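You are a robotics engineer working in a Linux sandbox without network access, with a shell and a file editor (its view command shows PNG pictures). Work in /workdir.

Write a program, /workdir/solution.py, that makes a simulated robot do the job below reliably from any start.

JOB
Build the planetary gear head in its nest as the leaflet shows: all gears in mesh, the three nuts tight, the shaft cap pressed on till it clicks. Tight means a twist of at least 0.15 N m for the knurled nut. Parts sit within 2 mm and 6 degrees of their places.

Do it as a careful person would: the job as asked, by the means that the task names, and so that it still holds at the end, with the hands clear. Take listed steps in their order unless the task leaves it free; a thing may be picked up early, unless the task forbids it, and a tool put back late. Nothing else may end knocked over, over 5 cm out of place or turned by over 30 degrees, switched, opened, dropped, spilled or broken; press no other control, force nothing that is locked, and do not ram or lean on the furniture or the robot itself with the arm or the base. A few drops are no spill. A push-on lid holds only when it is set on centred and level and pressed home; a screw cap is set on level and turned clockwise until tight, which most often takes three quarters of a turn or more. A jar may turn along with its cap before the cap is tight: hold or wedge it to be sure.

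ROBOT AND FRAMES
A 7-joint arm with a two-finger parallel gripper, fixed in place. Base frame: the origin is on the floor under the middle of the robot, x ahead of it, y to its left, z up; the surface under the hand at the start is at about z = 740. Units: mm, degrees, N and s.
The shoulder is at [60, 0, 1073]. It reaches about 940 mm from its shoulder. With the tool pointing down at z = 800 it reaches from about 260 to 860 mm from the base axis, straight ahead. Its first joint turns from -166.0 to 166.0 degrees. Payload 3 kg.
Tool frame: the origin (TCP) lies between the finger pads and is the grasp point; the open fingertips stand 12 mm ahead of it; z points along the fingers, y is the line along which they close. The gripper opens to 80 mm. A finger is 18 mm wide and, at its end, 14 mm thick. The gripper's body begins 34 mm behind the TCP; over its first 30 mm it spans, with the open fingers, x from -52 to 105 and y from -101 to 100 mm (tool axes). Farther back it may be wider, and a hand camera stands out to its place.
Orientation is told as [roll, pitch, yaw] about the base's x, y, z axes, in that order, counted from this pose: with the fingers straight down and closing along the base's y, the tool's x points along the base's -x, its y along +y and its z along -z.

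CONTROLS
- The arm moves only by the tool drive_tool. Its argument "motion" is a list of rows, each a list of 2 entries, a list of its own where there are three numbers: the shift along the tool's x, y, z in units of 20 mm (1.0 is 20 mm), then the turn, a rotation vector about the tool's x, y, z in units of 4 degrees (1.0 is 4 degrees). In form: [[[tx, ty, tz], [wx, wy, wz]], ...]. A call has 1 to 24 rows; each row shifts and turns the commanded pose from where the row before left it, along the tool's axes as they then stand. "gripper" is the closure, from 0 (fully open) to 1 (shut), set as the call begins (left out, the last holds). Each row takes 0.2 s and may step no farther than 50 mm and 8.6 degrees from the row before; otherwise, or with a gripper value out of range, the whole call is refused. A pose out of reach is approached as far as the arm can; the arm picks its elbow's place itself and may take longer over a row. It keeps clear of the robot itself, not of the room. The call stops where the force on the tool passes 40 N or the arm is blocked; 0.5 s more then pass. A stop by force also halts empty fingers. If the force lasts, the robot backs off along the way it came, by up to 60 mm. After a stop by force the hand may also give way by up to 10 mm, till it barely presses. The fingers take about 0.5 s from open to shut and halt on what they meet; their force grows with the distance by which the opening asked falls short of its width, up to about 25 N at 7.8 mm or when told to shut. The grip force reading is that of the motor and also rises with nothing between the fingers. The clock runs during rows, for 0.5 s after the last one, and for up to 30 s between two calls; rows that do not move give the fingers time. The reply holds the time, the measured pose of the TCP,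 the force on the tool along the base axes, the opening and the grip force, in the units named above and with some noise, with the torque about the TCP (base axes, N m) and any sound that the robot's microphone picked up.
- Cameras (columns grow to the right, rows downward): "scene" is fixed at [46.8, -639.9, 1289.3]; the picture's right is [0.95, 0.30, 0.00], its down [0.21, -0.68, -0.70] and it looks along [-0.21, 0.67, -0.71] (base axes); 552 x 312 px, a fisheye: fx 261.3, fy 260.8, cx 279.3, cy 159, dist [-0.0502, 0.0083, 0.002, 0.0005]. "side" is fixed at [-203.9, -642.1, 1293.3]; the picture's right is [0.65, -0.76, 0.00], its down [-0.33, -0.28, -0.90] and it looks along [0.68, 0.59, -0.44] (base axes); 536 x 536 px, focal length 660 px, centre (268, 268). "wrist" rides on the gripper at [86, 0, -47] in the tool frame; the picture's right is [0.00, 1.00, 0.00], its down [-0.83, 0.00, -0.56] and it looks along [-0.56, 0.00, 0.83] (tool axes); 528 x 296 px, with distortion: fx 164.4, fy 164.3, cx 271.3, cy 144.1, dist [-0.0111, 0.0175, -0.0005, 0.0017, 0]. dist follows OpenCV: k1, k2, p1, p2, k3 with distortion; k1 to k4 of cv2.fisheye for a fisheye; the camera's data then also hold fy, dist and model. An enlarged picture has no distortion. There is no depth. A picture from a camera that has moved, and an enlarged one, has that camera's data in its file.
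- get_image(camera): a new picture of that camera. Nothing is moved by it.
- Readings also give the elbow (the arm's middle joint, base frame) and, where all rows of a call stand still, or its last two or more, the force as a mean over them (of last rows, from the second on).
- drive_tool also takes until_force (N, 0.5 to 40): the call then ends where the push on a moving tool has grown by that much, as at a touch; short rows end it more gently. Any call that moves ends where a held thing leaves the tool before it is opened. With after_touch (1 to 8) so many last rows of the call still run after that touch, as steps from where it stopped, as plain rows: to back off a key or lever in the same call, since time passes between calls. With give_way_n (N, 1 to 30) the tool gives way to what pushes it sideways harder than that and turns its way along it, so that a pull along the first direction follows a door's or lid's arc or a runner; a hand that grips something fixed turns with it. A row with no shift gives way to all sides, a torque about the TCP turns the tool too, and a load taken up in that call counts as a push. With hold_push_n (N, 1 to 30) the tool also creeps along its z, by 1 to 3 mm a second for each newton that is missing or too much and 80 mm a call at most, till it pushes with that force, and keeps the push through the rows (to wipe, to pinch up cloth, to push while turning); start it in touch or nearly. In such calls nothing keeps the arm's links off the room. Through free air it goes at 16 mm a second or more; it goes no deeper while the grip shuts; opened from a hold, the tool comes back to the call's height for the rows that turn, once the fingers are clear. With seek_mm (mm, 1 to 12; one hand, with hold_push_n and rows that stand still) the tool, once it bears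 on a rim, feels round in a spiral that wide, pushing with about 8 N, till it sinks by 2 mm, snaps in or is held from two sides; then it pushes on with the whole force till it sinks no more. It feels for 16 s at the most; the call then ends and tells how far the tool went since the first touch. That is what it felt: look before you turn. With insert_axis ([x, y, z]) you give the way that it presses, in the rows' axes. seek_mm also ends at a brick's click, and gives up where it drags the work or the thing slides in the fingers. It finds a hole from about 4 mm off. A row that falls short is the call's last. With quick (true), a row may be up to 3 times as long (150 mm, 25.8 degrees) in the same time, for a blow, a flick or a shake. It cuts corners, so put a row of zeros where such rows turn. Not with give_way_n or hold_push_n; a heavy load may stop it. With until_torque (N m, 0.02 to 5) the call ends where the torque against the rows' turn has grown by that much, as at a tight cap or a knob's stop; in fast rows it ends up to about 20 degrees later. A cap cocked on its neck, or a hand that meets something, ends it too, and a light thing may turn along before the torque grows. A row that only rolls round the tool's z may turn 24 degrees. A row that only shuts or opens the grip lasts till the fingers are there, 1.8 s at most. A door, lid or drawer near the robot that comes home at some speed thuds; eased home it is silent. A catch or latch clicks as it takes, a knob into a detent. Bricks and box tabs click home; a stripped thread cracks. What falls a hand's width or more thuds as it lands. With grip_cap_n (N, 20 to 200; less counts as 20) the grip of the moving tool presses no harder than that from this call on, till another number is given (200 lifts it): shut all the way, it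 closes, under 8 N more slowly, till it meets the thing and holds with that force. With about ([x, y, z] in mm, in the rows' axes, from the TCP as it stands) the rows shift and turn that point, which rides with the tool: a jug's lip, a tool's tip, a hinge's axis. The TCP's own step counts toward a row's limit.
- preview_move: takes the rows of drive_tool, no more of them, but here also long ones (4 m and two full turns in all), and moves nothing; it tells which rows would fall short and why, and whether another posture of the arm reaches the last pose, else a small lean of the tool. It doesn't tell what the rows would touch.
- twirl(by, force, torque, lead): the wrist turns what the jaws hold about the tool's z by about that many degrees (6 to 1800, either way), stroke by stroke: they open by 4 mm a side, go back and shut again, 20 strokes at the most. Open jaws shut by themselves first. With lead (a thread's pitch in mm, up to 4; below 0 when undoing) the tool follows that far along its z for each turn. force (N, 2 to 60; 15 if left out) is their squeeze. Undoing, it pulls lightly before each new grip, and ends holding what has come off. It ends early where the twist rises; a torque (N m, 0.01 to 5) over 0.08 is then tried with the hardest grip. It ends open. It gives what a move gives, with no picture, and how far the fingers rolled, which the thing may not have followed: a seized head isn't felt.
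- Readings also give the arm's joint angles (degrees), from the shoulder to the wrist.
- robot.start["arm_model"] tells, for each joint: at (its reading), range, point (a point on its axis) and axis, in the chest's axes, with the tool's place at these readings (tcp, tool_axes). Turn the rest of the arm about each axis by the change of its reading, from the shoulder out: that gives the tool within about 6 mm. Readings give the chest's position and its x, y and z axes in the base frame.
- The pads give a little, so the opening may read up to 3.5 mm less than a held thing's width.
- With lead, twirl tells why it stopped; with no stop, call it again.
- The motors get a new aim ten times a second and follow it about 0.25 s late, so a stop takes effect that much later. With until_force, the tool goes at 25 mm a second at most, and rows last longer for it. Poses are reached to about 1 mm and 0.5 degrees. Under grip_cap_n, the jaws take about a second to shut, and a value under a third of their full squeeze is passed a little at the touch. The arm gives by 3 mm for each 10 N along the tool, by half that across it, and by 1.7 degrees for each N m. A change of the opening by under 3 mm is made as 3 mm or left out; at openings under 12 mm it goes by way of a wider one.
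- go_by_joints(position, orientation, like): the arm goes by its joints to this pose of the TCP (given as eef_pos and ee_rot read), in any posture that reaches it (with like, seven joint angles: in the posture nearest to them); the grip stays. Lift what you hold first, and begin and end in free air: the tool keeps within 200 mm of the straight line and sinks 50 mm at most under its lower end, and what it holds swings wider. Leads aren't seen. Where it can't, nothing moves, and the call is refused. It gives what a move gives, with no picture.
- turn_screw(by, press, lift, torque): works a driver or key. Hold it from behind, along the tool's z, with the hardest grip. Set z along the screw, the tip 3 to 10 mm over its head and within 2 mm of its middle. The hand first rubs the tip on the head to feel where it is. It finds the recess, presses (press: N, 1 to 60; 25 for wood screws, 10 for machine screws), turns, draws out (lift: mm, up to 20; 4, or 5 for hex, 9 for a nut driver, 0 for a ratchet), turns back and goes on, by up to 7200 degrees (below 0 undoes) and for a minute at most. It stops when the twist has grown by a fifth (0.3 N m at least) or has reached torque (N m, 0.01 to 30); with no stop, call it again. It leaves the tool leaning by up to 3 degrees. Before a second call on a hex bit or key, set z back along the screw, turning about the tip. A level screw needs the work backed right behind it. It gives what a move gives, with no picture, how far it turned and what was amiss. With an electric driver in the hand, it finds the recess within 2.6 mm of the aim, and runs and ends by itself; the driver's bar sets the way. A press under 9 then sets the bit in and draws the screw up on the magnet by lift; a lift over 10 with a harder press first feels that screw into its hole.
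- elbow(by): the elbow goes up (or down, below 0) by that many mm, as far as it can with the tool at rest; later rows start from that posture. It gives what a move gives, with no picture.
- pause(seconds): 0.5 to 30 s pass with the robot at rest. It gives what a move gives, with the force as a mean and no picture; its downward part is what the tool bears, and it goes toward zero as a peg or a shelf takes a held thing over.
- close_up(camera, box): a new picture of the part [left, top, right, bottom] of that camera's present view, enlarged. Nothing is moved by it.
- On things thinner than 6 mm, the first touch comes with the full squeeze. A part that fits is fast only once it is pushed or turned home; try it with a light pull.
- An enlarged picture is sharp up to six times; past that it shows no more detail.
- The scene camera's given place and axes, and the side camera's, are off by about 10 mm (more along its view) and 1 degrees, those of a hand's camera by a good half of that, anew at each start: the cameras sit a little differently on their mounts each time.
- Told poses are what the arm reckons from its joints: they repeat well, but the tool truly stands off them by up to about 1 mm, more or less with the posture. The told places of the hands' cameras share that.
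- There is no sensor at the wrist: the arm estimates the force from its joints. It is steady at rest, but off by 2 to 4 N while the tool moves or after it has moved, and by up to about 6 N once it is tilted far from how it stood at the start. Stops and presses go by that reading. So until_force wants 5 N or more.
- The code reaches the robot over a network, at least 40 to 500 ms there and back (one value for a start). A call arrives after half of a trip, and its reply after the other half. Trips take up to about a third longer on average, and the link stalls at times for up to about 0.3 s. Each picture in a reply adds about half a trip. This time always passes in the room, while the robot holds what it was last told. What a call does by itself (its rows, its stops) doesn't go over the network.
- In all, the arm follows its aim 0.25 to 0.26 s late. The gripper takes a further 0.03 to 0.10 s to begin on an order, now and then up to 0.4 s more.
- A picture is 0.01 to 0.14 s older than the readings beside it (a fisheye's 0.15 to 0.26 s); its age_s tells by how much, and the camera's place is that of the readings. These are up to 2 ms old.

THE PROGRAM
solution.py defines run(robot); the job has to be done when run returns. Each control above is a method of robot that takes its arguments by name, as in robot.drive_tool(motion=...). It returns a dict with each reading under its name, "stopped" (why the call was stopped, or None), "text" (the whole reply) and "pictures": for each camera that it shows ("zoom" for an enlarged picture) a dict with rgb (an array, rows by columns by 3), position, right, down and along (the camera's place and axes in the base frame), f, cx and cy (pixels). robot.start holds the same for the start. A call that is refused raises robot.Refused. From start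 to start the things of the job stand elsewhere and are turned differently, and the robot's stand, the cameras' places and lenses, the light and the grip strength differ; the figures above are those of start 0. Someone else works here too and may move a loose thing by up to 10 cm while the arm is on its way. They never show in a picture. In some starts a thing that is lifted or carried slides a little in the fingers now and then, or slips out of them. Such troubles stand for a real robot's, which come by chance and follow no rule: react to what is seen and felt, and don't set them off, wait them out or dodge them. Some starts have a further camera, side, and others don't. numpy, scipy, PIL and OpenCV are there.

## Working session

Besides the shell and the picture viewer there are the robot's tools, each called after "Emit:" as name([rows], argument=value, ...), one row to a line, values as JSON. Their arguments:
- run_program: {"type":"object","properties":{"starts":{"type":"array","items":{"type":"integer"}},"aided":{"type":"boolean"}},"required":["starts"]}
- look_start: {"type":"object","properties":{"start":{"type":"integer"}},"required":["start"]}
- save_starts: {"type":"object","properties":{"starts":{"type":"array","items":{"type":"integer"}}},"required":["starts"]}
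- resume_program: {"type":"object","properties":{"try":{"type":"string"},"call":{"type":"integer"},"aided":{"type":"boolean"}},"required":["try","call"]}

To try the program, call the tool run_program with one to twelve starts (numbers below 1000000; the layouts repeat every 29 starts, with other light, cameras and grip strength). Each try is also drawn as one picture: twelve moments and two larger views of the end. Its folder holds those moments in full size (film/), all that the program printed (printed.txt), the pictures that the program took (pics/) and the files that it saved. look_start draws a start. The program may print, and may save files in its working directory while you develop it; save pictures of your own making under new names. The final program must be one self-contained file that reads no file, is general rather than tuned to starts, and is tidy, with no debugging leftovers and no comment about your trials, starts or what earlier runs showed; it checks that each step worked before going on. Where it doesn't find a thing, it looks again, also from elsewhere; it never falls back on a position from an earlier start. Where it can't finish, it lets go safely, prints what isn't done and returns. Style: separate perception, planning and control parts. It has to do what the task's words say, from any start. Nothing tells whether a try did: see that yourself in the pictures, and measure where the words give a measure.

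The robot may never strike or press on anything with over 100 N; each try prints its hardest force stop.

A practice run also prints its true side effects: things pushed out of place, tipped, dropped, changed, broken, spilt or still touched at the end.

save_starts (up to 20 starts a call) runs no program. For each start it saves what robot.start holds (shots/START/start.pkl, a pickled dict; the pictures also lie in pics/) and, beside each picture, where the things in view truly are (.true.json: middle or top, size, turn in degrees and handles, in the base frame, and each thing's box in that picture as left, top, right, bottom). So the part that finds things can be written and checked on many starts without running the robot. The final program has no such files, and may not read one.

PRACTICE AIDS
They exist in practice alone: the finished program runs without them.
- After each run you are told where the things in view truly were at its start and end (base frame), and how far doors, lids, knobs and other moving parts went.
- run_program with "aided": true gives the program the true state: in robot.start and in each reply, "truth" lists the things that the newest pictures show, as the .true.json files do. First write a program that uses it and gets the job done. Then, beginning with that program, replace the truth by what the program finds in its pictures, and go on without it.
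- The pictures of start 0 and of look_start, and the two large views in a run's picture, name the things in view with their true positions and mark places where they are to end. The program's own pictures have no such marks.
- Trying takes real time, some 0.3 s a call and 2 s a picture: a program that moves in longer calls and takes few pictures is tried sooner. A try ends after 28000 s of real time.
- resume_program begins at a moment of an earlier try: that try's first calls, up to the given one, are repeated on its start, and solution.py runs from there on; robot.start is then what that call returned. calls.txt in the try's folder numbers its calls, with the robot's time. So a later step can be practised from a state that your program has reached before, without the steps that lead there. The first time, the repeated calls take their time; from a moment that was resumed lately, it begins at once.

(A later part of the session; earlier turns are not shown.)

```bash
# ======================================================================================
# The job: looking round
# ======================================================================================

class Scout:
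    """Moves the camera about and keeps the record of the bench up to date."""
    OVERVIEW_RADIUS, OVERVIEW_HEIGHT = 400.0, 340.0
    SURVEY_HEIGHTS = (320.0, 230.0, 380.0)
    NEST_VIEWS = ((-90, 35, 0, 100), (0, 110, 60, 150), (0, 0, -70, 130), (0, 35, 0, 100),
                  (90, 35, 0, 100), (170, 35, 0, 100))   # heading; the TCP ahead, aside and above

    def __init__(self, arm, camera, bench):
        self.arm, self.camera, self.bench = arm, camera, bench
        self.mat = None
        self.nest_views = []
        self.doubts = []

    def overview(self, azimuth, radius):
        place = SHOULDER + radius * direction(azimuth)
        return tool_pose([*place[:2], self.bench.table + self.OVERVIEW_HEIGHT], azimuth)

    def place_nest(self, nest):
        self.bench.nest, self.bench.table = nest, nest[2, 3]
        self.bench.fixed = [Thing(NEST, nest)] + self.bench.fixed[1:]

    def find_nest(self):
        first = azimuth_of(self.arm.tool[:3, 3])
        self.arm.unfold(self.overview(first, self.OVERVIEW_RADIUS))
        for radius, azimuth in product((self.OVERVIEW_RADIUS, 500.0), (first, 0, 50, -50, 100, -100)):
            self.arm.travel(self.overview(azimuth, radius))
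            view = self.camera.whole()
            spot = spot_nest(view, self.bench.table)
            nest = spot is not None and fit_nest(self.camera.framing(Thing(NEST, upright(spot)).hull(15)), spot)
            if isinstance(nest, np.ndarray):
                self.place_nest(upright([*nest[:2, 3], self.bench.table], yaw_of(nest)))
                self.bench.blocks = [wall_block(self.bench.nest)]
                self.mat = mat_colour(view, self.bench.nest)
                return
        raise Trouble("the nest is nowhere to be seen")

    def find_leaflet(self):
        """Finds the leaflet's stand, which the hand has to keep clear of. Gives the view that shows it."""
        for ahead, aside, lean in ((130, 0, -10), (60, 0, 0), (100, 120, -10), (100, -120, -10)):
            tool = tool_pose(transform(self.bench.nest, [ahead, aside, 360]), yaw_of(self.bench.nest), lean)
            self.arm.travel(leaned_into_reach(tool))
            view = self.camera.whole()
            if self.place_leaflet(view):
                return view
        raise Trouble("the leaflet is nowhere to be seen")

    def place_leaflet(self, view):
        found = find_leaflet(view, self.mat, self.bench.nest)
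        if found:
            self.bench.blocks = [wall_block(self.bench.nest), leaflet_block(*found)]
        return bool(found)

    def calibrate(self):
        """Learns the camera's true mount and the nest's exact place."""
        bench = self.bench
        leaflet_view = self.find_leaflet()
        self.nest_views = [self.camera.framing(bench.fixed[0].hull())]
        for turn, ahead, aside, above in self.NEST_VIEWS:
            heading = azimuth_of(bench.nest[:3, 3]) + turn
            tool = upright(bench.base[:3, 3], heading) @ tool_pose([ahead, aside, above], 0)
            if reachable(tool) and in_free_air(tool, FULL_OPENING, bench, bench.obstacles()):
                self.arm.travel(tool)
                self.nest_views.append(self.camera.framing(bench.fixed[0].hull()))
        self.camera.mount, nest = calibrate(self.nest_views, bench.nest, self.camera.mount)
        if agreement(NEST, nest, self.nest_views) < 0.5:
            raise Trouble("the nest does not look as it should")
        self.place_nest(nest)
        leaflet_view.set_mount(self.camera.mount)
        self.place_leaflet(leaflet_view)

    def touch_nest(self):
        """Feels the height of the nest, and ties the camera's measures to it."""
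        arm, bench = self.arm, self.bench
        tool = plan_press(bench.base[:3, 3], 0, heading_of(arm.tool), bench.obstacles())
        arm.open_to(0)
        arm.travel(raised(tool, 20))
        if not arm.feel(35, step=1.0):
            raise Trouble("the nest cannot be felt where it was seen")
        error = arm.tool[2, 3] - tool[2, 3]
        arm.rise(20)
        self.camera.mount, nest = calibrate(self.nest_views, raised(bench.nest, error), self.camera.mount)
        self.place_nest(nest)
        for thing in bench.loose + bench.fixed[1:]:
            thing.frame = raised(thing.frame, error)

    def note(self, thing):
        """Puts a thing on the record, in the place of any other that was thought to be right there."""
        for things in (self.bench.loose, self.bench.fixed):
            things[:] = [other for other in things if things is self.bench.fixed and other.shape is not HOLDER
                         or level_distance(other.middle, thing.middle) > 0.6 * (other.shape.radius + thing.shape.radius)]
        (self.bench.fixed if thing.shape is HOLDER else self.bench.loose).append(thing)

    def scan(self):
        """Takes stock of what the camera sees from where it is."""
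        bench, view = self.bench, self.camera.whole()
        gone = vanished(view, self.mat, bench)
        bench.loose = [thing for thing in bench.loose if thing not in gone]
        for patch in new_patches(view, self.mat, bench, 46):
            middle = patch.mean(0)
            zoom, found = None, True
            for _ in range(3):
                known = silhouette(view, bench.loose + bench.fixed[1:], 3.0)
                rest = patch[view.sample(known.astype(np.float32), view.project(patch)[None])[0] < 0.5]
                if not found or len(rest) < 0.15 * len(patch):
                    break
                zoom = zoom or self.camera.framing(middle + (patch - middle) * 1.15 + unit(patch - middle) * 14)
                found = identify(zoom, self.mat, bench, rest)
                if found:
                    self.note(found)
                elif len(rest) > 25:
                    self.doubts.append(rest.mean(0))

    def missing(self):
        """The shapes of which fewer are on the record than there must be."""
        known = [thing.shape for thing in self.bench.loose + self.bench.fixed if thing in self.bench.loose
                 or thing.shape is HOLDER]
        wanted = self.bench.wanted + [HOLDER]
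        return {shape for shape in wanted if known.count(shape) < wanted.count(shape)}

    def survey(self, found, near=None, heights=SURVEY_HEIGHTS):
        """Looks all over the table, beginning near that point, until `found` says yes."""
        arm, bench = self.arm, self.bench
        arm.open_to(FULL_OPENING)
        for height in heights:
            cells = bench_cells(bench)
            while not found():
                close = cells[np.linalg.norm((cells - near)[:, :2], axis=1) < 130] if near is not None else []
                tool = len(close) and next_look(close, height, arm.goal, FULL_OPENING, bench)
                if not isinstance(tool, np.ndarray):
                    tool = next_look(cells, height, arm.goal, FULL_OPENING, bench)
                if tool is None:
                    break
                cells = cells[~covered(cells, tool, bench)]
                arm.travel(tool)
                self.scan()
            self.check_doubts(found)

    def check_doubts(self, found):
        """Takes a closer look at patches that could not be made out."""
        doubts, self.doubts, seen = self.doubts, [], []
        for point in doubts:
            others = seen + [thing.middle for thing in self.bench.loose + self.bench.fixed]
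            if not found() and all(level_distance(point, other) > 35 for other in others):
                seen.append(point)
                with suppress(Trouble):
                    ring = point + 45 * direction(np.arange(0, 360, 45))
                    self.arm.travel(look_pose(ring, azimuth_of(point), 190, self.bench))
                    self.scan()
        self.doubts = []

    def find(self, shape, near=None):
        """The handiest loose thing of that shape."""
        def candidates():
            return [thing for thing in self.bench.loose if thing.shape is shape]

        if not candidates():
            self.survey(candidates, near)
        if not candidates():
            raise Trouble(f"no {shape.name} is to be seen")
        return min(candidates(), key=lambda thing: (tilt_of(thing.frame) > 10,
                                                    level_distance(thing.middle, self.bench.nest[:3, 3])))

    def look_closely(self, thing, heading):
        """Makes the thing out anew from near by. Gives it and the view; or None, if it is no longer there."""
        bench = self.bench
        self.arm.travel(look_pose(thing.hull(), heading, 150, bench))
        view = self.camera.framing(thing.hull(14))
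        bench.loose.remove(thing)
        seen = identify(view, self.mat, bench, view.ground(view.project(thing.hull()), bench.table))
        if seen:
            self.note(seen)
        if not seen or seen.shape is not thing.shape:
            self.survey(lambda: thing.shape not in self.missing(), thing.middle, self.SURVEY_HEIGHTS[:1])
            return None
        if seen.shape.period and not seen.shape.keyed and not lies_tilted(seen.frame):
            seen.frame = seen.frame @ upright([0, 0, 0], tooth_phase(view, seen.frame))
        return seen, view


# ======================================================================================
# The job: taking parts up and setting them down
# ======================================================================================

class Handler:
    """Gets a part into the hand so that it can be built in."""

    def __init__(self, scout):
        self.scout, self.arm, self.camera, self.bench = scout, scout.arm, scout.camera, scout.bench

    def plan_grip(self, thing, seats):
        """A grip for the thing, and whether it can be built in with that grip or has to be moved first."""
        grip = seats and not overhangs_nest(thing, self.bench) and plan_straight_grip(thing, seats, self.bench)
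        if grip:
            return grip, True
        grip = plan_moving_grip(thing, self.bench)
        if grip is None:
            raise Trouble(f"the hand cannot get at the {thing.shape.name}")
        return grip, False

    def take(self, thing, seats):
        """Takes the thing up if it suits the seats, and tells so; else sets it down in a better place."""
        grip, _ = self.plan_grip(thing, seats)
        self.arm.open_to(HOLDS[thing.shape].width + HOLDS[thing.shape].gap)
        looked = self.scout.look_closely(thing, heading_of(grip.tool_for(thing)))
        if not looked:
            return False
        grip, ready = self.plan_grip(looked[0], seats)
        self.pick(*looked, grip)
        if not ready:
            self.set_down()
        return ready

    def fetch(self, shape, seats):
        for _ in range(6):
            if self.take(self.scout.find(shape), seats):
                return
        raise Trouble(f"the {shape.name} does not come to stand where it can be taken")

    def pick(self, thing, first_view, grip):
        arm, shape, hold = self.arm, thing.shape, HOLDS[thing.shape]
        tool = grip.tool_for(thing)
        above = np.concatenate(thing.circles())[..., 2].max() + 5 - transform(tool, finger_points(hold.width))[:, 2].min()
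        arm.travel(raised(tool, above + 2))
        measured, score = measure(thing, [first_view, self.camera.framing(thing.hull(5))])
        if score < LEAST_AGREEMENT:
            raise Trouble(f"the {shape.name} is not where it was just now")
        thing.frame = measured.frame
        arm.settle(raised(grip.tool_for(thing), above), tolerance=min(0.9, hold.gap / 10))
        if arm.feel(above, 8.0, 4.0) and arm.tool[2, 3] > grip.tool_for(thing)[2, 3] + 2:
            raise Trouble(f"the fingers met something on their way to the {shape.name}")
        arm.shut()
        if not arm.grips(shape):
            arm.open_to(hold.width + hold.gap)
            raise Trouble(f"the fingers did not get hold of the {shape.name}")
        self.bench.loose.remove(thing)
        pinched = transform(inverse(arm.tool) @ thing.frame, hold.pinch * UP)
        thing.frame = shifted(thing.frame, -pinched[1] * arm.tool[:3, 1])
        view = self.camera.framing(thing.hull(3))
        freedom = [1.5, 1.5, 0, 0, 0, 3 * (shape.keyed or lies_tilted(thing.frame))]
        arm.load = load_of(Thing(shape, refine(shape, thing.frame, [view], freedom, reaches=(1.8, 1.2, 0.7, 0.4, 0.3))), arm.tool)
        arm.rise(14, 3.5)

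    def look_at_load(self):
        """Measures how the part sits in the hand now."""
        load = self.arm.load
        held = load.at(self.arm.tool)
        view = self.camera.framing(np.concatenate([held.hull(3), held.hull(3) - 6 * UP]))
        frame, score = fit_held(load.shape, held.frame, view)
        if score > LEAST_AGREEMENT:
            load.grasp = inverse(self.arm.tool) @ frame

    def set_down(self):
        """Stands the load on a free place of the mat."""
        arm, load = self.arm, self.arm.load
        tool = plan_set_down(load, arm.tool, self.bench)
        stand = load.at(tool)
        arm.travel(raised(tool, 18))
        self.look_at_load()
        arm.follow(line(arm.goal, raised(load.tool_for(stand.frame), 8), 4.0))
        arm.feel(14)
        stand = load.at(arm.tool)
        arm.open_to(HOLDS[load.shape].width + HOLDS[load.shape].gap)
        rest = min(load.shape.rests, key=lambda tilt: abs(tilt - tilt_of(stand.frame)))
        yaw = bearing_of(stand.frame[:3, 2]) if 0 < rest < 180 else yaw_of(stand.frame)
        frame = resting_poses(load.shape, rest, np.array([*stand.middle[:2], self.bench.table]))[0]
        self.bench.loose.append(Thing(load.shape, pose(frame[:3, 3], rotation(yaw * UP) @ frame[:3, :3])))
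        arm.rise(20, 4.0)

    def clear_nest(self):
        """Moves away whatever reaches into the room of the gear head."""
        for _ in range(4):
            in_the_way = [thing for thing in self.bench.loose if overhangs_nest(thing, self.bench)]
            if in_the_way:
                self.take(in_the_way[0], [])


# ======================================================================================
# The job: building the gear head
# ======================================================================================

class Builder:
    """Carries out the steps of the leaflet and checks each of them."""
    ATTEMPTS = 7
    SEATED_WITHIN = 1.4

    def __init__(self, handler):
        self.handler, self.scout = handler, handler.scout
        self.arm, self.camera, self.bench = handler.arm, handler.camera, handler.bench
        self.pins = None
        self.stage = []    # the top carrier and the planet gears on it

    def install(self, step):
        for _ in range(self.ATTEMPTS):
            try:
                self.handler.clear_nest()
                self.try_step(step)
                return
            except Trouble as trouble:
                print(f"{trouble}; trying again")
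                self.recover(step.shape, trouble)
        raise Trouble(f"the {step.shape.name} did not go in")

    def recover(self, shape, trouble):
        """Gets the hand free and the record of the bench right again."""
        with suppress(Dropped):
            if self.arm.load:
                self.handler.set_down()
        place = self.arm.tool[:3, 3]
        self.arm.travel(raised(self.arm.goal, 10))
        self.scout.survey(lambda: shape not in self.scout.missing(), place, Scout.SURVEY_HEIGHTS[:1])

    def try_step(self, step):
        seats = seats_of(step, self.bench.base, self.pins)
        self.handler.fetch(step.shape, seats)
        _, seat = best_seat(self.arm.load, seats, self.bench.obstacles())
        self.insert(step, seat)
        if step.shape is NUT:
            self.screw_on(seat)
        elif step.shape is CAP:
            self.arm.clicked = False
            self.arm.press(13, [self.arm.goal] * 10)
        self.release(step.shape)
        if step.shape in (BEARING, CAP):
            self.press_home(step, seat, (15, 28))
        frame = self.inspect(step, seat)
        if frame is None and step.shape is not NUT:
            self.press_home(step, seat, (12,))
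            frame = self.inspect(step, seat)
        if frame is None:
            raise Trouble(f"the {step.shape.name} is not seen in its seat")
        self.record(step, frame)

    def insert(self, step, seat):
        """Lowers the load into its seat, as far as it can go while it is held."""
        arm, load, hold = self.arm, self.arm.load, HOLDS[step.shape]

        def height():
            return load.at(arm.tool).position[2] - seat[2, 3]

        for _ in range(2):
            arm.travel(raised(load.tool_for(seat), step.entry + 10))
            self.handler.look_at_load()
            target = load.tool_for(seat)
            lowest = max(step.rest, release_height(target, hold.width + hold.slack, self.bench.obstacles()))
            arm.settle(raised(target, step.entry + 2.5), load.grasp[:3, 3])
            for radius in (0.8, 1.5, 2.3, None):
                arm.feel(height() - lowest + 2, 7.0)
                if height() > lowest + 1.2 and radius:
                    arm.work_in(radius, step.wiggle, 8)
                if height() <= lowest + 1.2:
                    return
            arm.rise(step.entry + 4 - height(), 3.0)
        raise Trouble(f"the {step.shape.name} does not slide into its place")

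    def release(self, shape):
        self.arm.open_to(HOLDS[shape].width + HOLDS[shape].slack)
        self.arm.rise(max(shape.height, 20), 4.0)

    def press_home(self, step, seat, forces):
        """Presses on the part with the fingertips. Tells whether it is then down in its seat."""
        arm, hold = self.arm, HOLDS[step.shape]
        top = transform(seat, (hold.top or step.shape.height) * UP)
        obstacles = Obstacles(self.bench.fixed + [Thing(step.shape, seat)], self.bench.blocks)
        tool = plan_press(top, hold.spread, heading_of(arm.tool), obstacles)
        above = step.entry + 5
        arm.travel(raised(tool, max(above, self.bench.base[2, 3] + STUD_TOP + 5 - top[2])))
        arm.open_to(hold.spread)
        arm.settle(raised(tool, above), tolerance=0.6)
        arm.feel(above + 3)
        for force in forces:
            arm.press(force, [arm.goal] * 12)
        down = arm.tool[2, 3] - tool[2, 3] < self.SEATED_WITHIN
        arm.rise(25, 4.0)
        return down

    def screw_on(self, seat):
        arm = self.arm
        for _ in range(4):
            arm.twirl(by=1800, lead=0.4, torque=0.3, force=20)
            if arm.stopped:
                return
        raise Trouble("the nut does not get tight")

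    def inspect(self, step, seat):
        """Looks at the seat. Gives the part's pose if it sits there well, else None."""
        arm, bench = self.arm, self.bench
        heading = heading_of(arm.tool)
        stack_top = max(thing.hull()[:, 2].max() for thing in bench.fixed + [Thing(step.shape, seat)])
        middle = bench.base[:3, 3] if step.shape is not NUT else seat[:3, 3]
        arm.travel(tool_pose([*(middle + 25 * direction(heading))[:2], stack_top + 34], heading))
        arm.open_to(FULL_OPENING)
        blockers = [thing for thing in bench.fixed if thing.shape not in (NEST, HOLDER)]
        if step.shape in (STEEL_PLANET, NYLON_PLANET):
            view = self.camera.framing(Thing(PINS, self.pins).hull(14))
            turn = self.follow_pins(view, step.place)
            seat = turn @ seat
        else:
            view = self.camera.framing(Thing(step.shape, seat).hull(8))
        frame, score = fit_seated(step.shape, seat, view, min(step.entry, 16) + 3, blockers)
        error = inverse(seat) @ frame
        if score < LEAST_AGREEMENT or abs(error[2, 3]) > self.SEATED_WITHIN or tilt_of(error) > 3:
            return None
        frame = upright(seat[:3, 3], yaw_of(frame))
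        if step.shape in (OUTPUT_CARRIER, STAGE_CARRIER):
            self.stage = []
            self.pins = upright(transform(frame, HOLDS[step.shape].top * UP),
                                yaw_of(bench.base) + wrap(yaw_of(inverse(bench.base) @ frame), 120))
            self.follow_pins(view, 0)
        return frame

    def follow_pins(self, view, planets):
        """Measures how the top carrier stands now, and turns it so on the record. Gives the motion."""
        blockers = [thing for thing in self.bench.fixed[1:] if thing not in self.stage]
        pins = fit_pins(self.pins, planets, view, blockers)
        turn, self.pins = pins @ inverse(self.pins), pins
        for thing in self.stage:
            thing.frame = turn @ thing.frame
        return turn

    def record(self, step, frame):
        thing = Thing(step.shape, frame)
        self.bench.fixed.append(thing)
        self.bench.wanted.remove(step.shape)
        if step.shape in (OUTPUT_CARRIER, STAGE_CARRIER, STEEL_PLANET, NYLON_PLANET):
            self.stage.append(thing)


def withdraw(handler):
    """Puts down what the hand still holds, and takes it clear of everything."""
    arm = handler.arm
    with suppress(Trouble):
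        if arm.load:
            handler.set_down()
    with suppress(Trouble):
        arm.travel(handler.scout.overview(azimuth_of(arm.tool[:3, 3]), Scout.OVERVIEW_RADIUS))


def run(robot):
    bench = Bench(wanted=[step.shape for step in STEPS])
    arm = Arm(robot, bench)
    scout = Scout(arm, Camera(robot, arm), bench)
    handler = Handler(scout)
    try:
        scout.find_nest()
        scout.calibrate()
        scout.survey(lambda: not scout.missing(), bench.nest[:3, 3], Scout.SURVEY_HEIGHTS[:2])
        scout.touch_nest()
        builder = Builder(handler)
        for step in STEPS:
            builder.install(step)
        print("The gear head is built.")
    except (Trouble, robot.Refused) as trouble:
        print(f"Stopped: {trouble}. Not built in: {', '.join(shape.name for shape in bench.wanted)}.")
    withdraw(handler)
E
python3 - <<'E'
s=open('/workdir/src/00_head.py').read()
s=s.replace("from dataclasses import","from contextlib import suppress\nfrom dataclasses import")
open('/workdir/src/00_head.py','w').write(s)
s=open('/workdir/src/27_identify.py').read()
s=s.replace("LEAST_LIKENESS = 0.24","LEAST_LIKENESS, LEAST_AGREEMENT = 0.24, 0.25")
open('/workdir/src/27_identify.py','w').write(s)
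E
cat > exp/trace.py <<'E'
import sys as _sys, functools as _ft
_G=globals(); _ctx={}; _rec=[]
def _d(x):
    if isinstance(x,Thing): return x.shape.name+' '+describe(x.frame)
    if isinstance(x,Shape): return x.name
    if isinstance(x,Step): return '%s/%d'%(x.shape.name,x.place)
    if isinstance(x,Grip): return 'grip%s lean %d'%(tuple(round(float(p),1) for p in x.place),x.lean)
    if isinstance(x,np.ndarray) and x.shape==(4,4): return describe(x)
    if isinstance(x,(tuple,list)): return '('+', '.join(_d(y) for y in x[:4])+')' if len(x)<5 else '[%d]'%len(x)
    if isinstance(x,(float,np.floating)): return '%.2f'%x
    if isinstance(x,View): return 'view'
    if callable(x): return 'fn'
    return str(x)[:60]
def _wrap(owner,name,pre=False,post=None):
    fn=owner[name] if isinstance(owner,dict) else getattr(owner,name)
    @_ft.wraps(fn)
    def w(*a,**k):
        args=a if isinstance(owner,dict) else a[1:]
        if pre: log('>',name,*[_d(x) for x in args])
        try: r=fn(*a,**k)
        except Trouble as e:
            if pre: log('!',name,e)
            raise
        if post: post(r,*a)
        return r
    if isinstance(owner,dict): owner[name]=w
    else: setattr(owner,name,w)
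def _pack(v): return (cv2.imencode('.png',v.rgb)[1].tobytes(),dict(position=v.told[:3,3],right=v.told[:3,0],down=v.told[:3,1],along=v.told[:3,2],f=v.focal[0],fy=v.focal[1],cx=v.centre[0]+.5,cy=v.centre[1]+.5,dist=v.lens),v.tool,v.opening,_ctx['camera'].mount.copy())
def _keep(tag,views,*extra):
    b=_ctx['bench']; T=lambda L:[(t.shape.name,t.frame) for t in L]
    with open('rec.pkl','ab') as f: pickle.dump((tag,_shots[0],[_pack(v) for v in views],extra,dict(table=b.table,nest=b.nest,fixed=T(b.fixed),loose=T(b.loose),wanted=[s.name for s in b.wanted],blocks=[(k.normals,k.offsets) for k in b.blocks],mat=_ctx['scout'].mat)),f)
def _rel(f): return describe(inverse(_ctx['bench'].base)@f)
def _p_identify(r,v,mat,b,patch):
    who=_sys._getframe(2).f_code.co_name; log('  identify',who,patch.mean(0)[:2],'->',_d(r))
    if who!='scan' or r is None or _ctx.get('late'): shot('id '+who,v,[(r.shape,r.frame)] if r else [])
    _keep('identify',[v],patch,r and (r.shape.name,r.frame))
def _p_measure(r,t,vs): log('  measure',_d(r[0]),'moved',(r[0].position-t.position),'score %.2f'%r[1]); shot('measure',vs[-1],[(t.shape,r[0].frame)]); _keep('measure',vs,t.shape.name,t.frame)
def _p_held(r,sh,f,v):
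    g0,g1=inverse(v.tool)@f,inverse(v.tool)@r[0]; log('  held',sh.name,g1[:3,3],'change',g1[:3,3]-g0[:3,3],rotation_vector(g1[:3,:3]@g0[:3,:3].T),'score %.2f'%r[1],'phase %.1f'%tooth_phase(v,r[0]) if sh.period==24 else ''); shot('held',v,[(sh,r[0])]); _keep('held',[v],sh.name,f)
def _p_seated(r,sh,seat,v,hi,bl): log('  seated',sh.name,describe(inverse(seat)@r[0]),'score %.2f'%r[1]); shot('seated',v,[(sh,r[0])],bl); _keep('seated',[v],sh.name,seat,hi)
def _p_pins(r,p,n,v,bl): log('  pins',n,_rel(r)); _keep('pins',[v],p,n)
def _p_cal(r,vs,n,m): log('  cal',r[0],describe(r[1]),['%.2f'%agreement(NEST,r[1],[v]) for v in vs],[(inverse(r[1])@refine(NEST,r[1],[v],[1,1,1,0,0,1]))[:3,3].round(1).tolist() for v in vs]); _keep('cal',vs,n)
def _p_refine(r,sh,f,vs,*a):
    if _sys._getframe(2).f_code.co_name=='pick':
        g0,g1=inverse(vs[0].tool)@f,inverse(vs[0].tool)@r; log('  shut',g1[:3,3],'change',g1[:3,3]-g0[:3,3],rotation_vector(g1[:3,:3]@g0[:3,:3].T),'score %.2f'%agreement(sh,r,vs),'phase %.1f'%tooth_phase(vs[0],r) if sh.period==24 else ''); shot('shut',vs[0],[(sh,r)]); _keep('shut',vs,sh.name,f)
_wrap(_G,'identify',post=_p_identify); _wrap(_G,'measure',post=_p_measure); _wrap(_G,'fit_held',post=_p_held); _wrap(_G,'fit_seated',post=_p_seated); _wrap(_G,'fit_pins',post=_p_pins); _wrap(_G,'calibrate',post=_p_cal); _wrap(_G,'refine',post=_p_refine)
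_wrap(_G,'new_patches',post=lambda r,v,*a:(log('  patches',len(r)),shot('scan',v),_keep('scan',[v])))
_wrap(_G,'find_leaflet',post=lambda r,v,m,n:log('  leaflet',r and (describe(inverse(n)@r[0]),r[1])))
_wrap(_G,'vanished',post=lambda r,*a:r and log('  vanished',_d(r)))
_wrap(Handler,'plan_grip',post=lambda r,s,t,seats:log('  plan',_d(r),'heading %.0f'%heading_of(r[0].tool_for(t))))
for _n in ('pick','set_down'): _wrap(Handler,_n,pre=True)
for _n in ('survey','touch_nest','look_closely'): _wrap(Scout,_n,pre=True)
for _n in ('insert','recover','screw_on'): _wrap(Builder,_n,pre=True)
_wrap(Builder,'press_home',pre=True,post=lambda r,*a:log('  pressed',r))
def _p_low(r,a,*x):
    if _ctx['bench'].nest is not None: log('     tips %.1f'%(a.tool[2,3]-12-_ctx['bench'].base[2,3]),'load '+_rel(a.load.at(a.tool).frame) if a.load else '')
_wrap(Arm,'feel',post=_p_low); _wrap(Arm,'press',post=_p_low)
_inst=Builder.install
def _install(s,step):
    _ctx['late']=True; log('==== STEP',_d(step),'call',s.arm.robot.n,'real %.0f'%(time.time()-_t0))
    if STEPS.index(step)>=STOP_AT: raise Trouble('stop')
    return _inst(s,step)
Builder.install=_install
_si=Scout.__init__
def _sinit(s,arm,camera,bench): _si(s,arm,camera,bench); _ctx.update(scout=s,camera=camera,bench=bench)
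Scout.__init__=_sinit
_print=print
def print(*a): log('PRINT',*a)
STOP_AT=99; _run=run; _t0=time.time()
def run(robot):
    try: _run(Spy(robot))
    except Exception: log(traceback.format_exc())
    log('END real %.0f cpu %.0f'%(time.time()-_t0,time.process_time()))
E
sed -i "s/J7=%.0f '%/J3=%.0f J7=%.0f '%/; s/r\['joint angles'\]\[6\])/r['joint angles'][2],r['joint angles'][6])/" exp/harness.py; python3 tools/build.py exp/trace.py; cat tools/sheet.py
```

```text
built 2262 lines
import sys,glob,cv2,numpy as np
run=glob.glob('/workdir/runs/%03d_*'%int(sys.argv[1]))[0]
ids=[]
for a in sys.argv[2:]:
    if '-' in a: x,y=a.split('-'); ids+=range(int(x),int(y)+1)
    else: ids.append(int(a))
import os
fs=[f for f in (run+'/s%03d.jpg'%i for i in ids) if os.path.exists(f)] if ids else sorted(glob.glob(run+'/s[0-9]*.jpg'))
ims=[cv2.imread(f) for f in fs]; cols=3 if len(ims)>4 else 2
H=max(i.shape[0] for i in ims); W=max(i.shape[1] for i in ims)
o=[cv2.copyMakeBorder(i,0,H-i.shape[0],0,W-i.shape[1],0) for i in ims]
while len(o)%cols: o.append(np.zeros_like(o[0]))
cv2.imwrite('/workdir/view/a.png',np.vstack([np.hstack(o[i:i+cols]) for i in range(0,len(o),cols)])); print(len(ims))
```

```bash
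cd /workdir && ls src exp tools && wc -l src/* && cat src/00_head.py src/10_shapes.py
```

```text
exp:
d1.py
e1.py
e2.py
e3.py
e4.py
harness.py
trace.py

src:
00_head.py
10_shapes.py
15_bench.py
20_view.py
25_find.py
27_identify.py
30_camera.py
40_plan.py
45_grasp.py
50_arm.py
60_job.py

tools:
base.py
build.py
cal0.py
cal_s0.npy
dev.py
id1.py
id2.py
id3.py
id4.py
m2.py
m3.py
m4.py
m5.py
m6.py
m7.py
m8.py
m9.py
meas.py
mont.py
mount0.npy
nests.pkl
overview.py
p1.py
parts0.py
parts1.py
pix.py
plate.py
reach.py
sheet.py
showlog.py
t1.py
truths.py
v1.py
   107 src/00_head.py
   171 src/10_shapes.py
   117 src/15_bench.py
   287 src/20_view.py
   166 src/25_find.py
   180 src/27_identify.py
    32 src/30_camera.py
   221 src/40_plan.py
   259 src/45_grasp.py
   150 src/50_arm.py
   460 src/60_job.py
  2150 total
"""Builds the planetary gear head in its nest, in the order of the leaflet.

The file has five parts: geometry, the shapes of the parts, perception, planning and control;
the job at its end ties them together. Units are mm, degrees and N. Poses are 4 x 4 matrices.
"""
from contextlib import suppress
from dataclasses import dataclass, field, replace
from functools import cache, cached_property
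from itertools import product

import cv2
import numpy as np
from scipy import ndimage
from scipy.optimize import least_squares
from scipy.spatial.transform import Rotation


class Trouble(Exception):
    """A step did not work out; the text says what is amiss."""


class Dropped(Trouble):
    """The part has slipped out of the fingers."""


# ======================================================================================
# Geometry
# ======================================================================================

TOOL_DOWN = np.diag([-1.0, 1.0, -1.0])
UP = np.array([0.0, 0.0, 1.0])


def rotation(vector):
    """The matrix of a rotation vector in degrees."""
    return cv2.Rodrigues(np.radians(np.asarray(vector, float)))[0]


def rotation_vector(matrix):
    return Rotation.from_matrix(matrix).as_rotvec(degrees=True)


def pose(position=(0, 0, 0), axes=np.eye(3)):
    result = np.eye(4)
    result[:3, :3], result[:3, 3] = axes, position
    return result


def upright(position, yaw=0.0):
    return pose(position, rotation([0, 0, yaw]))


def tool_pose(position, heading, lean=0.0):
    """The tool with its camera looking along `heading`, the fingers leaning that way by `lean`."""
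    return pose(position, rotation([0, 0, heading]) @ rotation([0, -lean, 0]) @ TOOL_DOWN)


def inverse(frame):
    return pose(-frame[:3, :3].T @ frame[:3, 3], frame[:3, :3].T)


def transform(frame, points):
    return np.asarray(points, float) @ frame[:3, :3].T + frame[:3, 3]


def shifted(frame, shift):
    return pose(frame[:3, 3] + shift, frame[:3, :3])


def raised(frame, height):
    return shifted(frame, height * UP)


def bearing_of(vector):
    return float(np.degrees(np.arctan2(vector[1], vector[0])))


def direction(angle):
    """The level unit vectors at these angles from the x axis."""
    angle = np.radians(angle)
    return np.stack([np.cos(angle), np.sin(angle), np.zeros_like(angle)], -1)


def yaw_of(frame):
    return bearing_of(frame[:3, 0])


def heading_of(tool):
    return bearing_of(tool[:3, 1]) - 90


def tilt_of(frame):
    """The angle between a frame's z axis and the upward vertical."""
    return float(np.degrees(np.arccos(np.clip(frame[2, 2], -1, 1))))


def wrap(angle, period=360.0):
    return (angle + period / 2) % period - period / 2


def level_distance(a, b):
    return float(np.hypot(a[0] - b[0], a[1] - b[1]))


def unit(vectors):
    return vectors / np.maximum(np.linalg.norm(vectors, axis=-1, keepdims=True), 1e-9)


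# ======================================================================================
# The shapes of the parts (each in its own frame: z along its axis, zero at its foot)
# ======================================================================================

STUD_CIRCLE, STUD_TOP = 44.5, 72.5
PIN_CIRCLE = 20.25
NEST_TOP, NEST_RADIUS = 34.0, 56.0
PLATE_TOP, PLATE_HALF = 6.0, 67.0
PLANET_TEETH, SUN_TEETH, RING_TEETH = 15, 12, 42
PALE = ("matt", "shiny")


@dataclass(eq=False)
class Shape:
    name: str
    colours: tuple
    rims: list                                  # circular edges: x, y, z, radius
    solids: list                                # tubes: x, y, bottom, top, bore radius, radius
    shafts: list = field(default_factory=list)  # cylinders seen in outline: x, y, bottom, top, radius
    period: int = 0                             # it looks the same after this turn; 0 if round
    rests: tuple = (0,)                         # the tilts at which it comes to rest on a table

    @property
    def keyed(self):
        """Whether its outline tells how it is turned."""
        return self.period >= 120

    @property
    def radius(self):
        return max(np.hypot(s[0], s[1]) + s[5] for s in self.solids)

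    @property
    def height(self):
        return max(s[3] for s in self.solids)

    def lowest(self, tilt):
        """The height of the lowest point over the shape's origin, at that tilt."""
        sine, cosine = np.sin(np.radians(tilt)), np.cos(np.radians(tilt))
        return min(z * cosine - (np.hypot(x, y) + radius) * sine
                   for x, y, bottom, top, _, radius in self.solids for z in (bottom, top))


def centred(*rows):
    return [(0.0, 0.0, *row) for row in rows]


def around(circle, *rows, count=3, phase=0.0):
    """The rows repeated at even steps round a circle."""
    places = circle * direction(phase + np.arange(count) * 360 / count)
    return [(x, y, *row) for x, y, _ in places for row in rows]


def nest_shape():
    pins = [dict(phase=side * 13.8) for side in (-1, 1)]
    return Shape(
        "nest", ("blue",),
        rims=(around(83.44, (6.9, 4.0), count=4, phase=45) + centred((33.0, 56.0), (32.6, 6.3))
              + [rim for pin in pins for rim in around(45.77, (39.4, 3.0), **pin)]),
        solids=(centred((PLATE_TOP, NEST_TOP, 6.3, NEST_RADIUS), (0, PLATE_TOP, 0, PLATE_HALF))
                + around(60, (0, PLATE_TOP, 0, 26), count=4, phase=45)
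                + around(81, (0, PLATE_TOP, 0, 12), count=4, phase=45)
                + [solid for pin in pins for solid in around(45.77, (34, 39.4, 0, 3), **pin)]),
        period=360)


def flange_shape(name, colours, studs):
    lug_rims = [(7.7, 7.5)] + ([(STUD_TOP, 1.5)] if studs else [(8.0, 4.3), (7.0, 3.1)])
    return Shape(
        name, colours,
        rims=(centred((7.7, 38), (0.5, 38), (18, 19.5), (18, 17.2), (17, 16.2), (11, 16.2))
              + around(STUD_CIRCLE, *lug_rims)),
        solids=(centred((0, 8, 7.5, 38), (8, 17.6, 16.2, 20))
                + around(STUD_CIRCLE, (0, 8, 0 if studs else 3.1, 7.5))
                + (around(STUD_CIRCLE, (8, STUD_TOP, 0, 3)) if studs else [])),
        shafts=around(STUD_CIRCLE, (12, 68, 2.9)) if studs else [],
        period=120)


def ring_shape(name, colours, height):
    return Shape(
        name, colours,
        rims=(centred((height - 0.3, 38), (0.5, 38), (height, 33.4))
              + around(STUD_CIRCLE, (height - 0.3, 7.5), (height, 4.3), (height - 1, 3.1))),
        solids=centred((0, height, 33.4, 38), (0, height - 2, 31, 34)) + around(STUD_CIRCLE, (0, height, 3.1, 7.5)),
        period=120)


def carrier_shape(name, colours, plate, foot_radius, shaft, lying):
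    return Shape(
        name, colours,
        rims=(centred((plate - 0.3, 27.5), (plate - 4.7, 27.5))
              + around(PIN_CIRCLE, (plate + 11.7, 1.8), (plate + 10.5, 2.95))),
        solids=(centred((plate - 5, plate, 0, 27.5), (0, plate - 5, 0, foot_radius))
                + around(PIN_CIRCLE, (plate, plate + 10.5, 0, 2.95), (plate, plate + 11.7, 0, 1.8))),
        shafts=around(PIN_CIRCLE, (plate + 1, plate + 10, 2.95)) + (centred((1, plate - 6, 6)) if shaft else []),
        period=120, rests=(0, lying))


def planet_shape(name, colours):
    return Shape(
        name, colours,
        rims=centred((12, 9.35), (12, 3.9), (11.2, 3.05), (0.8, 3.05)),
        solids=centred((0, 11.2, 3.05, 9.35), (11.2, 12, 3.9, 9.35), (2, 10, 9, 11.5)),
        period=360 // PLANET_TEETH, rests=(0, 90))


NEST = nest_shape()
OUTPUT_FLANGE = flange_shape("output flange", PALE, studs=True)
INPUT_FLANGE = flange_shape("input flange", ("blue",), studs=False)
TALL_RING = ring_shape("tall ring gear", ("black",), 31.0)
SHORT_RING = ring_shape("short ring gear", PALE, 19.0)
OUTPUT_CARRIER = carrier_shape("output carrier", PALE, 52.3, 6.0, shaft=True, lying=65)
STAGE_CARRIER = carrier_shape("stage carrier", ("golden",), 17.6, 10.5, shaft=False, lying=36)
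STEEL_PLANET = planet_shape("steel planet gear", ("shiny",))
NYLON_PLANET = planet_shape("nylon planet gear", ("matt",))
BEARING = Shape("bearing", ("partly blue",),
                rims=centred((9.8, 13.05), (9.8, 8.2), (9.1, 16), (9.1, 6), (0.9, 6), (0.9, 16)),
                solids=centred((0, 9.1, 6, 16), (9.1, 9.8, 7, 15)),
                rests=(0, 90))
PINION = Shape("input pinion", ("black", *PALE),
               rims=centred((47.2, 4.55), (46, 5.8), (12, 5.8)),
               solids=centred((0, 11, 0, 10.5), (11, 46, 0, 5.8), (46, 47.2, 0, 4.55)),
               shafts=centred((13, 45, 5.8)),
               rests=(0, 97))
NUT = Shape("knurled nut", ("golden",),
            rims=centred((16, 9.25), (15.8, 3.1), (6.2, 9.6), (0.2, 6.5), (0.2, 3.1)),
            solids=centred((0, 6, 3, 6.5), (6, 15, 3, 10), (15, 16, 3.1, 9.25)),
            shafts=centred((7.5, 14.5, 9.9), (0.5, 5.5, 6.5)),
            rests=(0, 60, 90, 180))
CAP = Shape("shaft cap", ("golden",),
            rims=centred((13.7, 7.26), (12.45, 8.54), (0, 8.54), (0, 6.3)),
            solids=centred((0, 11, 6, 8.54), (11, 12.45, 0, 8.54), (12.45, 13.7, 0, 7.26)),
            shafts=centred((1, 11.5, 8.54)),
            rests=(0, 90, 180))
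HOLDER = Shape("holder", PALE,
               rims=centred((52.2, 14.5), (52.2, 7.4), (51.1, 6.3)) + around(25, (6.2, 4), count=2),
               solids=(centred((0, 52.2, 6.3, 14.5)) + around(13, (0, 6, 0, 18.5), count=2)
                       + around(27.3, (0, 6, 0, 7.5), count=2, phase=26) + around(27.3, (0, 6, 0, 7.5), count=2, phase=-26)),
               shafts=centred((8, 51, 14.5)),
               period=180)
PINS = Shape("carrier's pins", PALE,
             rims=around(PIN_CIRCLE, (11.7, 1.8), (10.5, 2.95)),
             solids=around(PIN_CIRCLE, (0, 10.5, 0, 2.95), (10.5, 11.7, 0, 1.8)),
             shafts=around(PIN_CIRCLE, (1, 10, 2.95)),
             period=120)


@dataclass(eq=False)
class Thing:
    shape: Shape
    frame: np.ndarray

    @property
    def position(self):
        return self.frame[:3, 3]

    @property
    def middle(self):
        return transform(self.frame, self.shape.height / 2 * UP)

    def hull(self, margin=0.0):
        """Points round its foot and its top."""
        ring = (self.shape.radius + margin) * direction(np.arange(0, 360, 30))
        return transform(self.frame, np.concatenate([ring, ring + self.shape.height * UP]))

    def circles(self):
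        """For each of its solids, points round the solid's two ends."""
        ring = direction(np.arange(0, 360, 15))
        return [transform(self.frame, [[x, y, z] + radius * ring for z in (bottom, top)])
                for x, y, bottom, top, _, radius in self.shape.solids]
```

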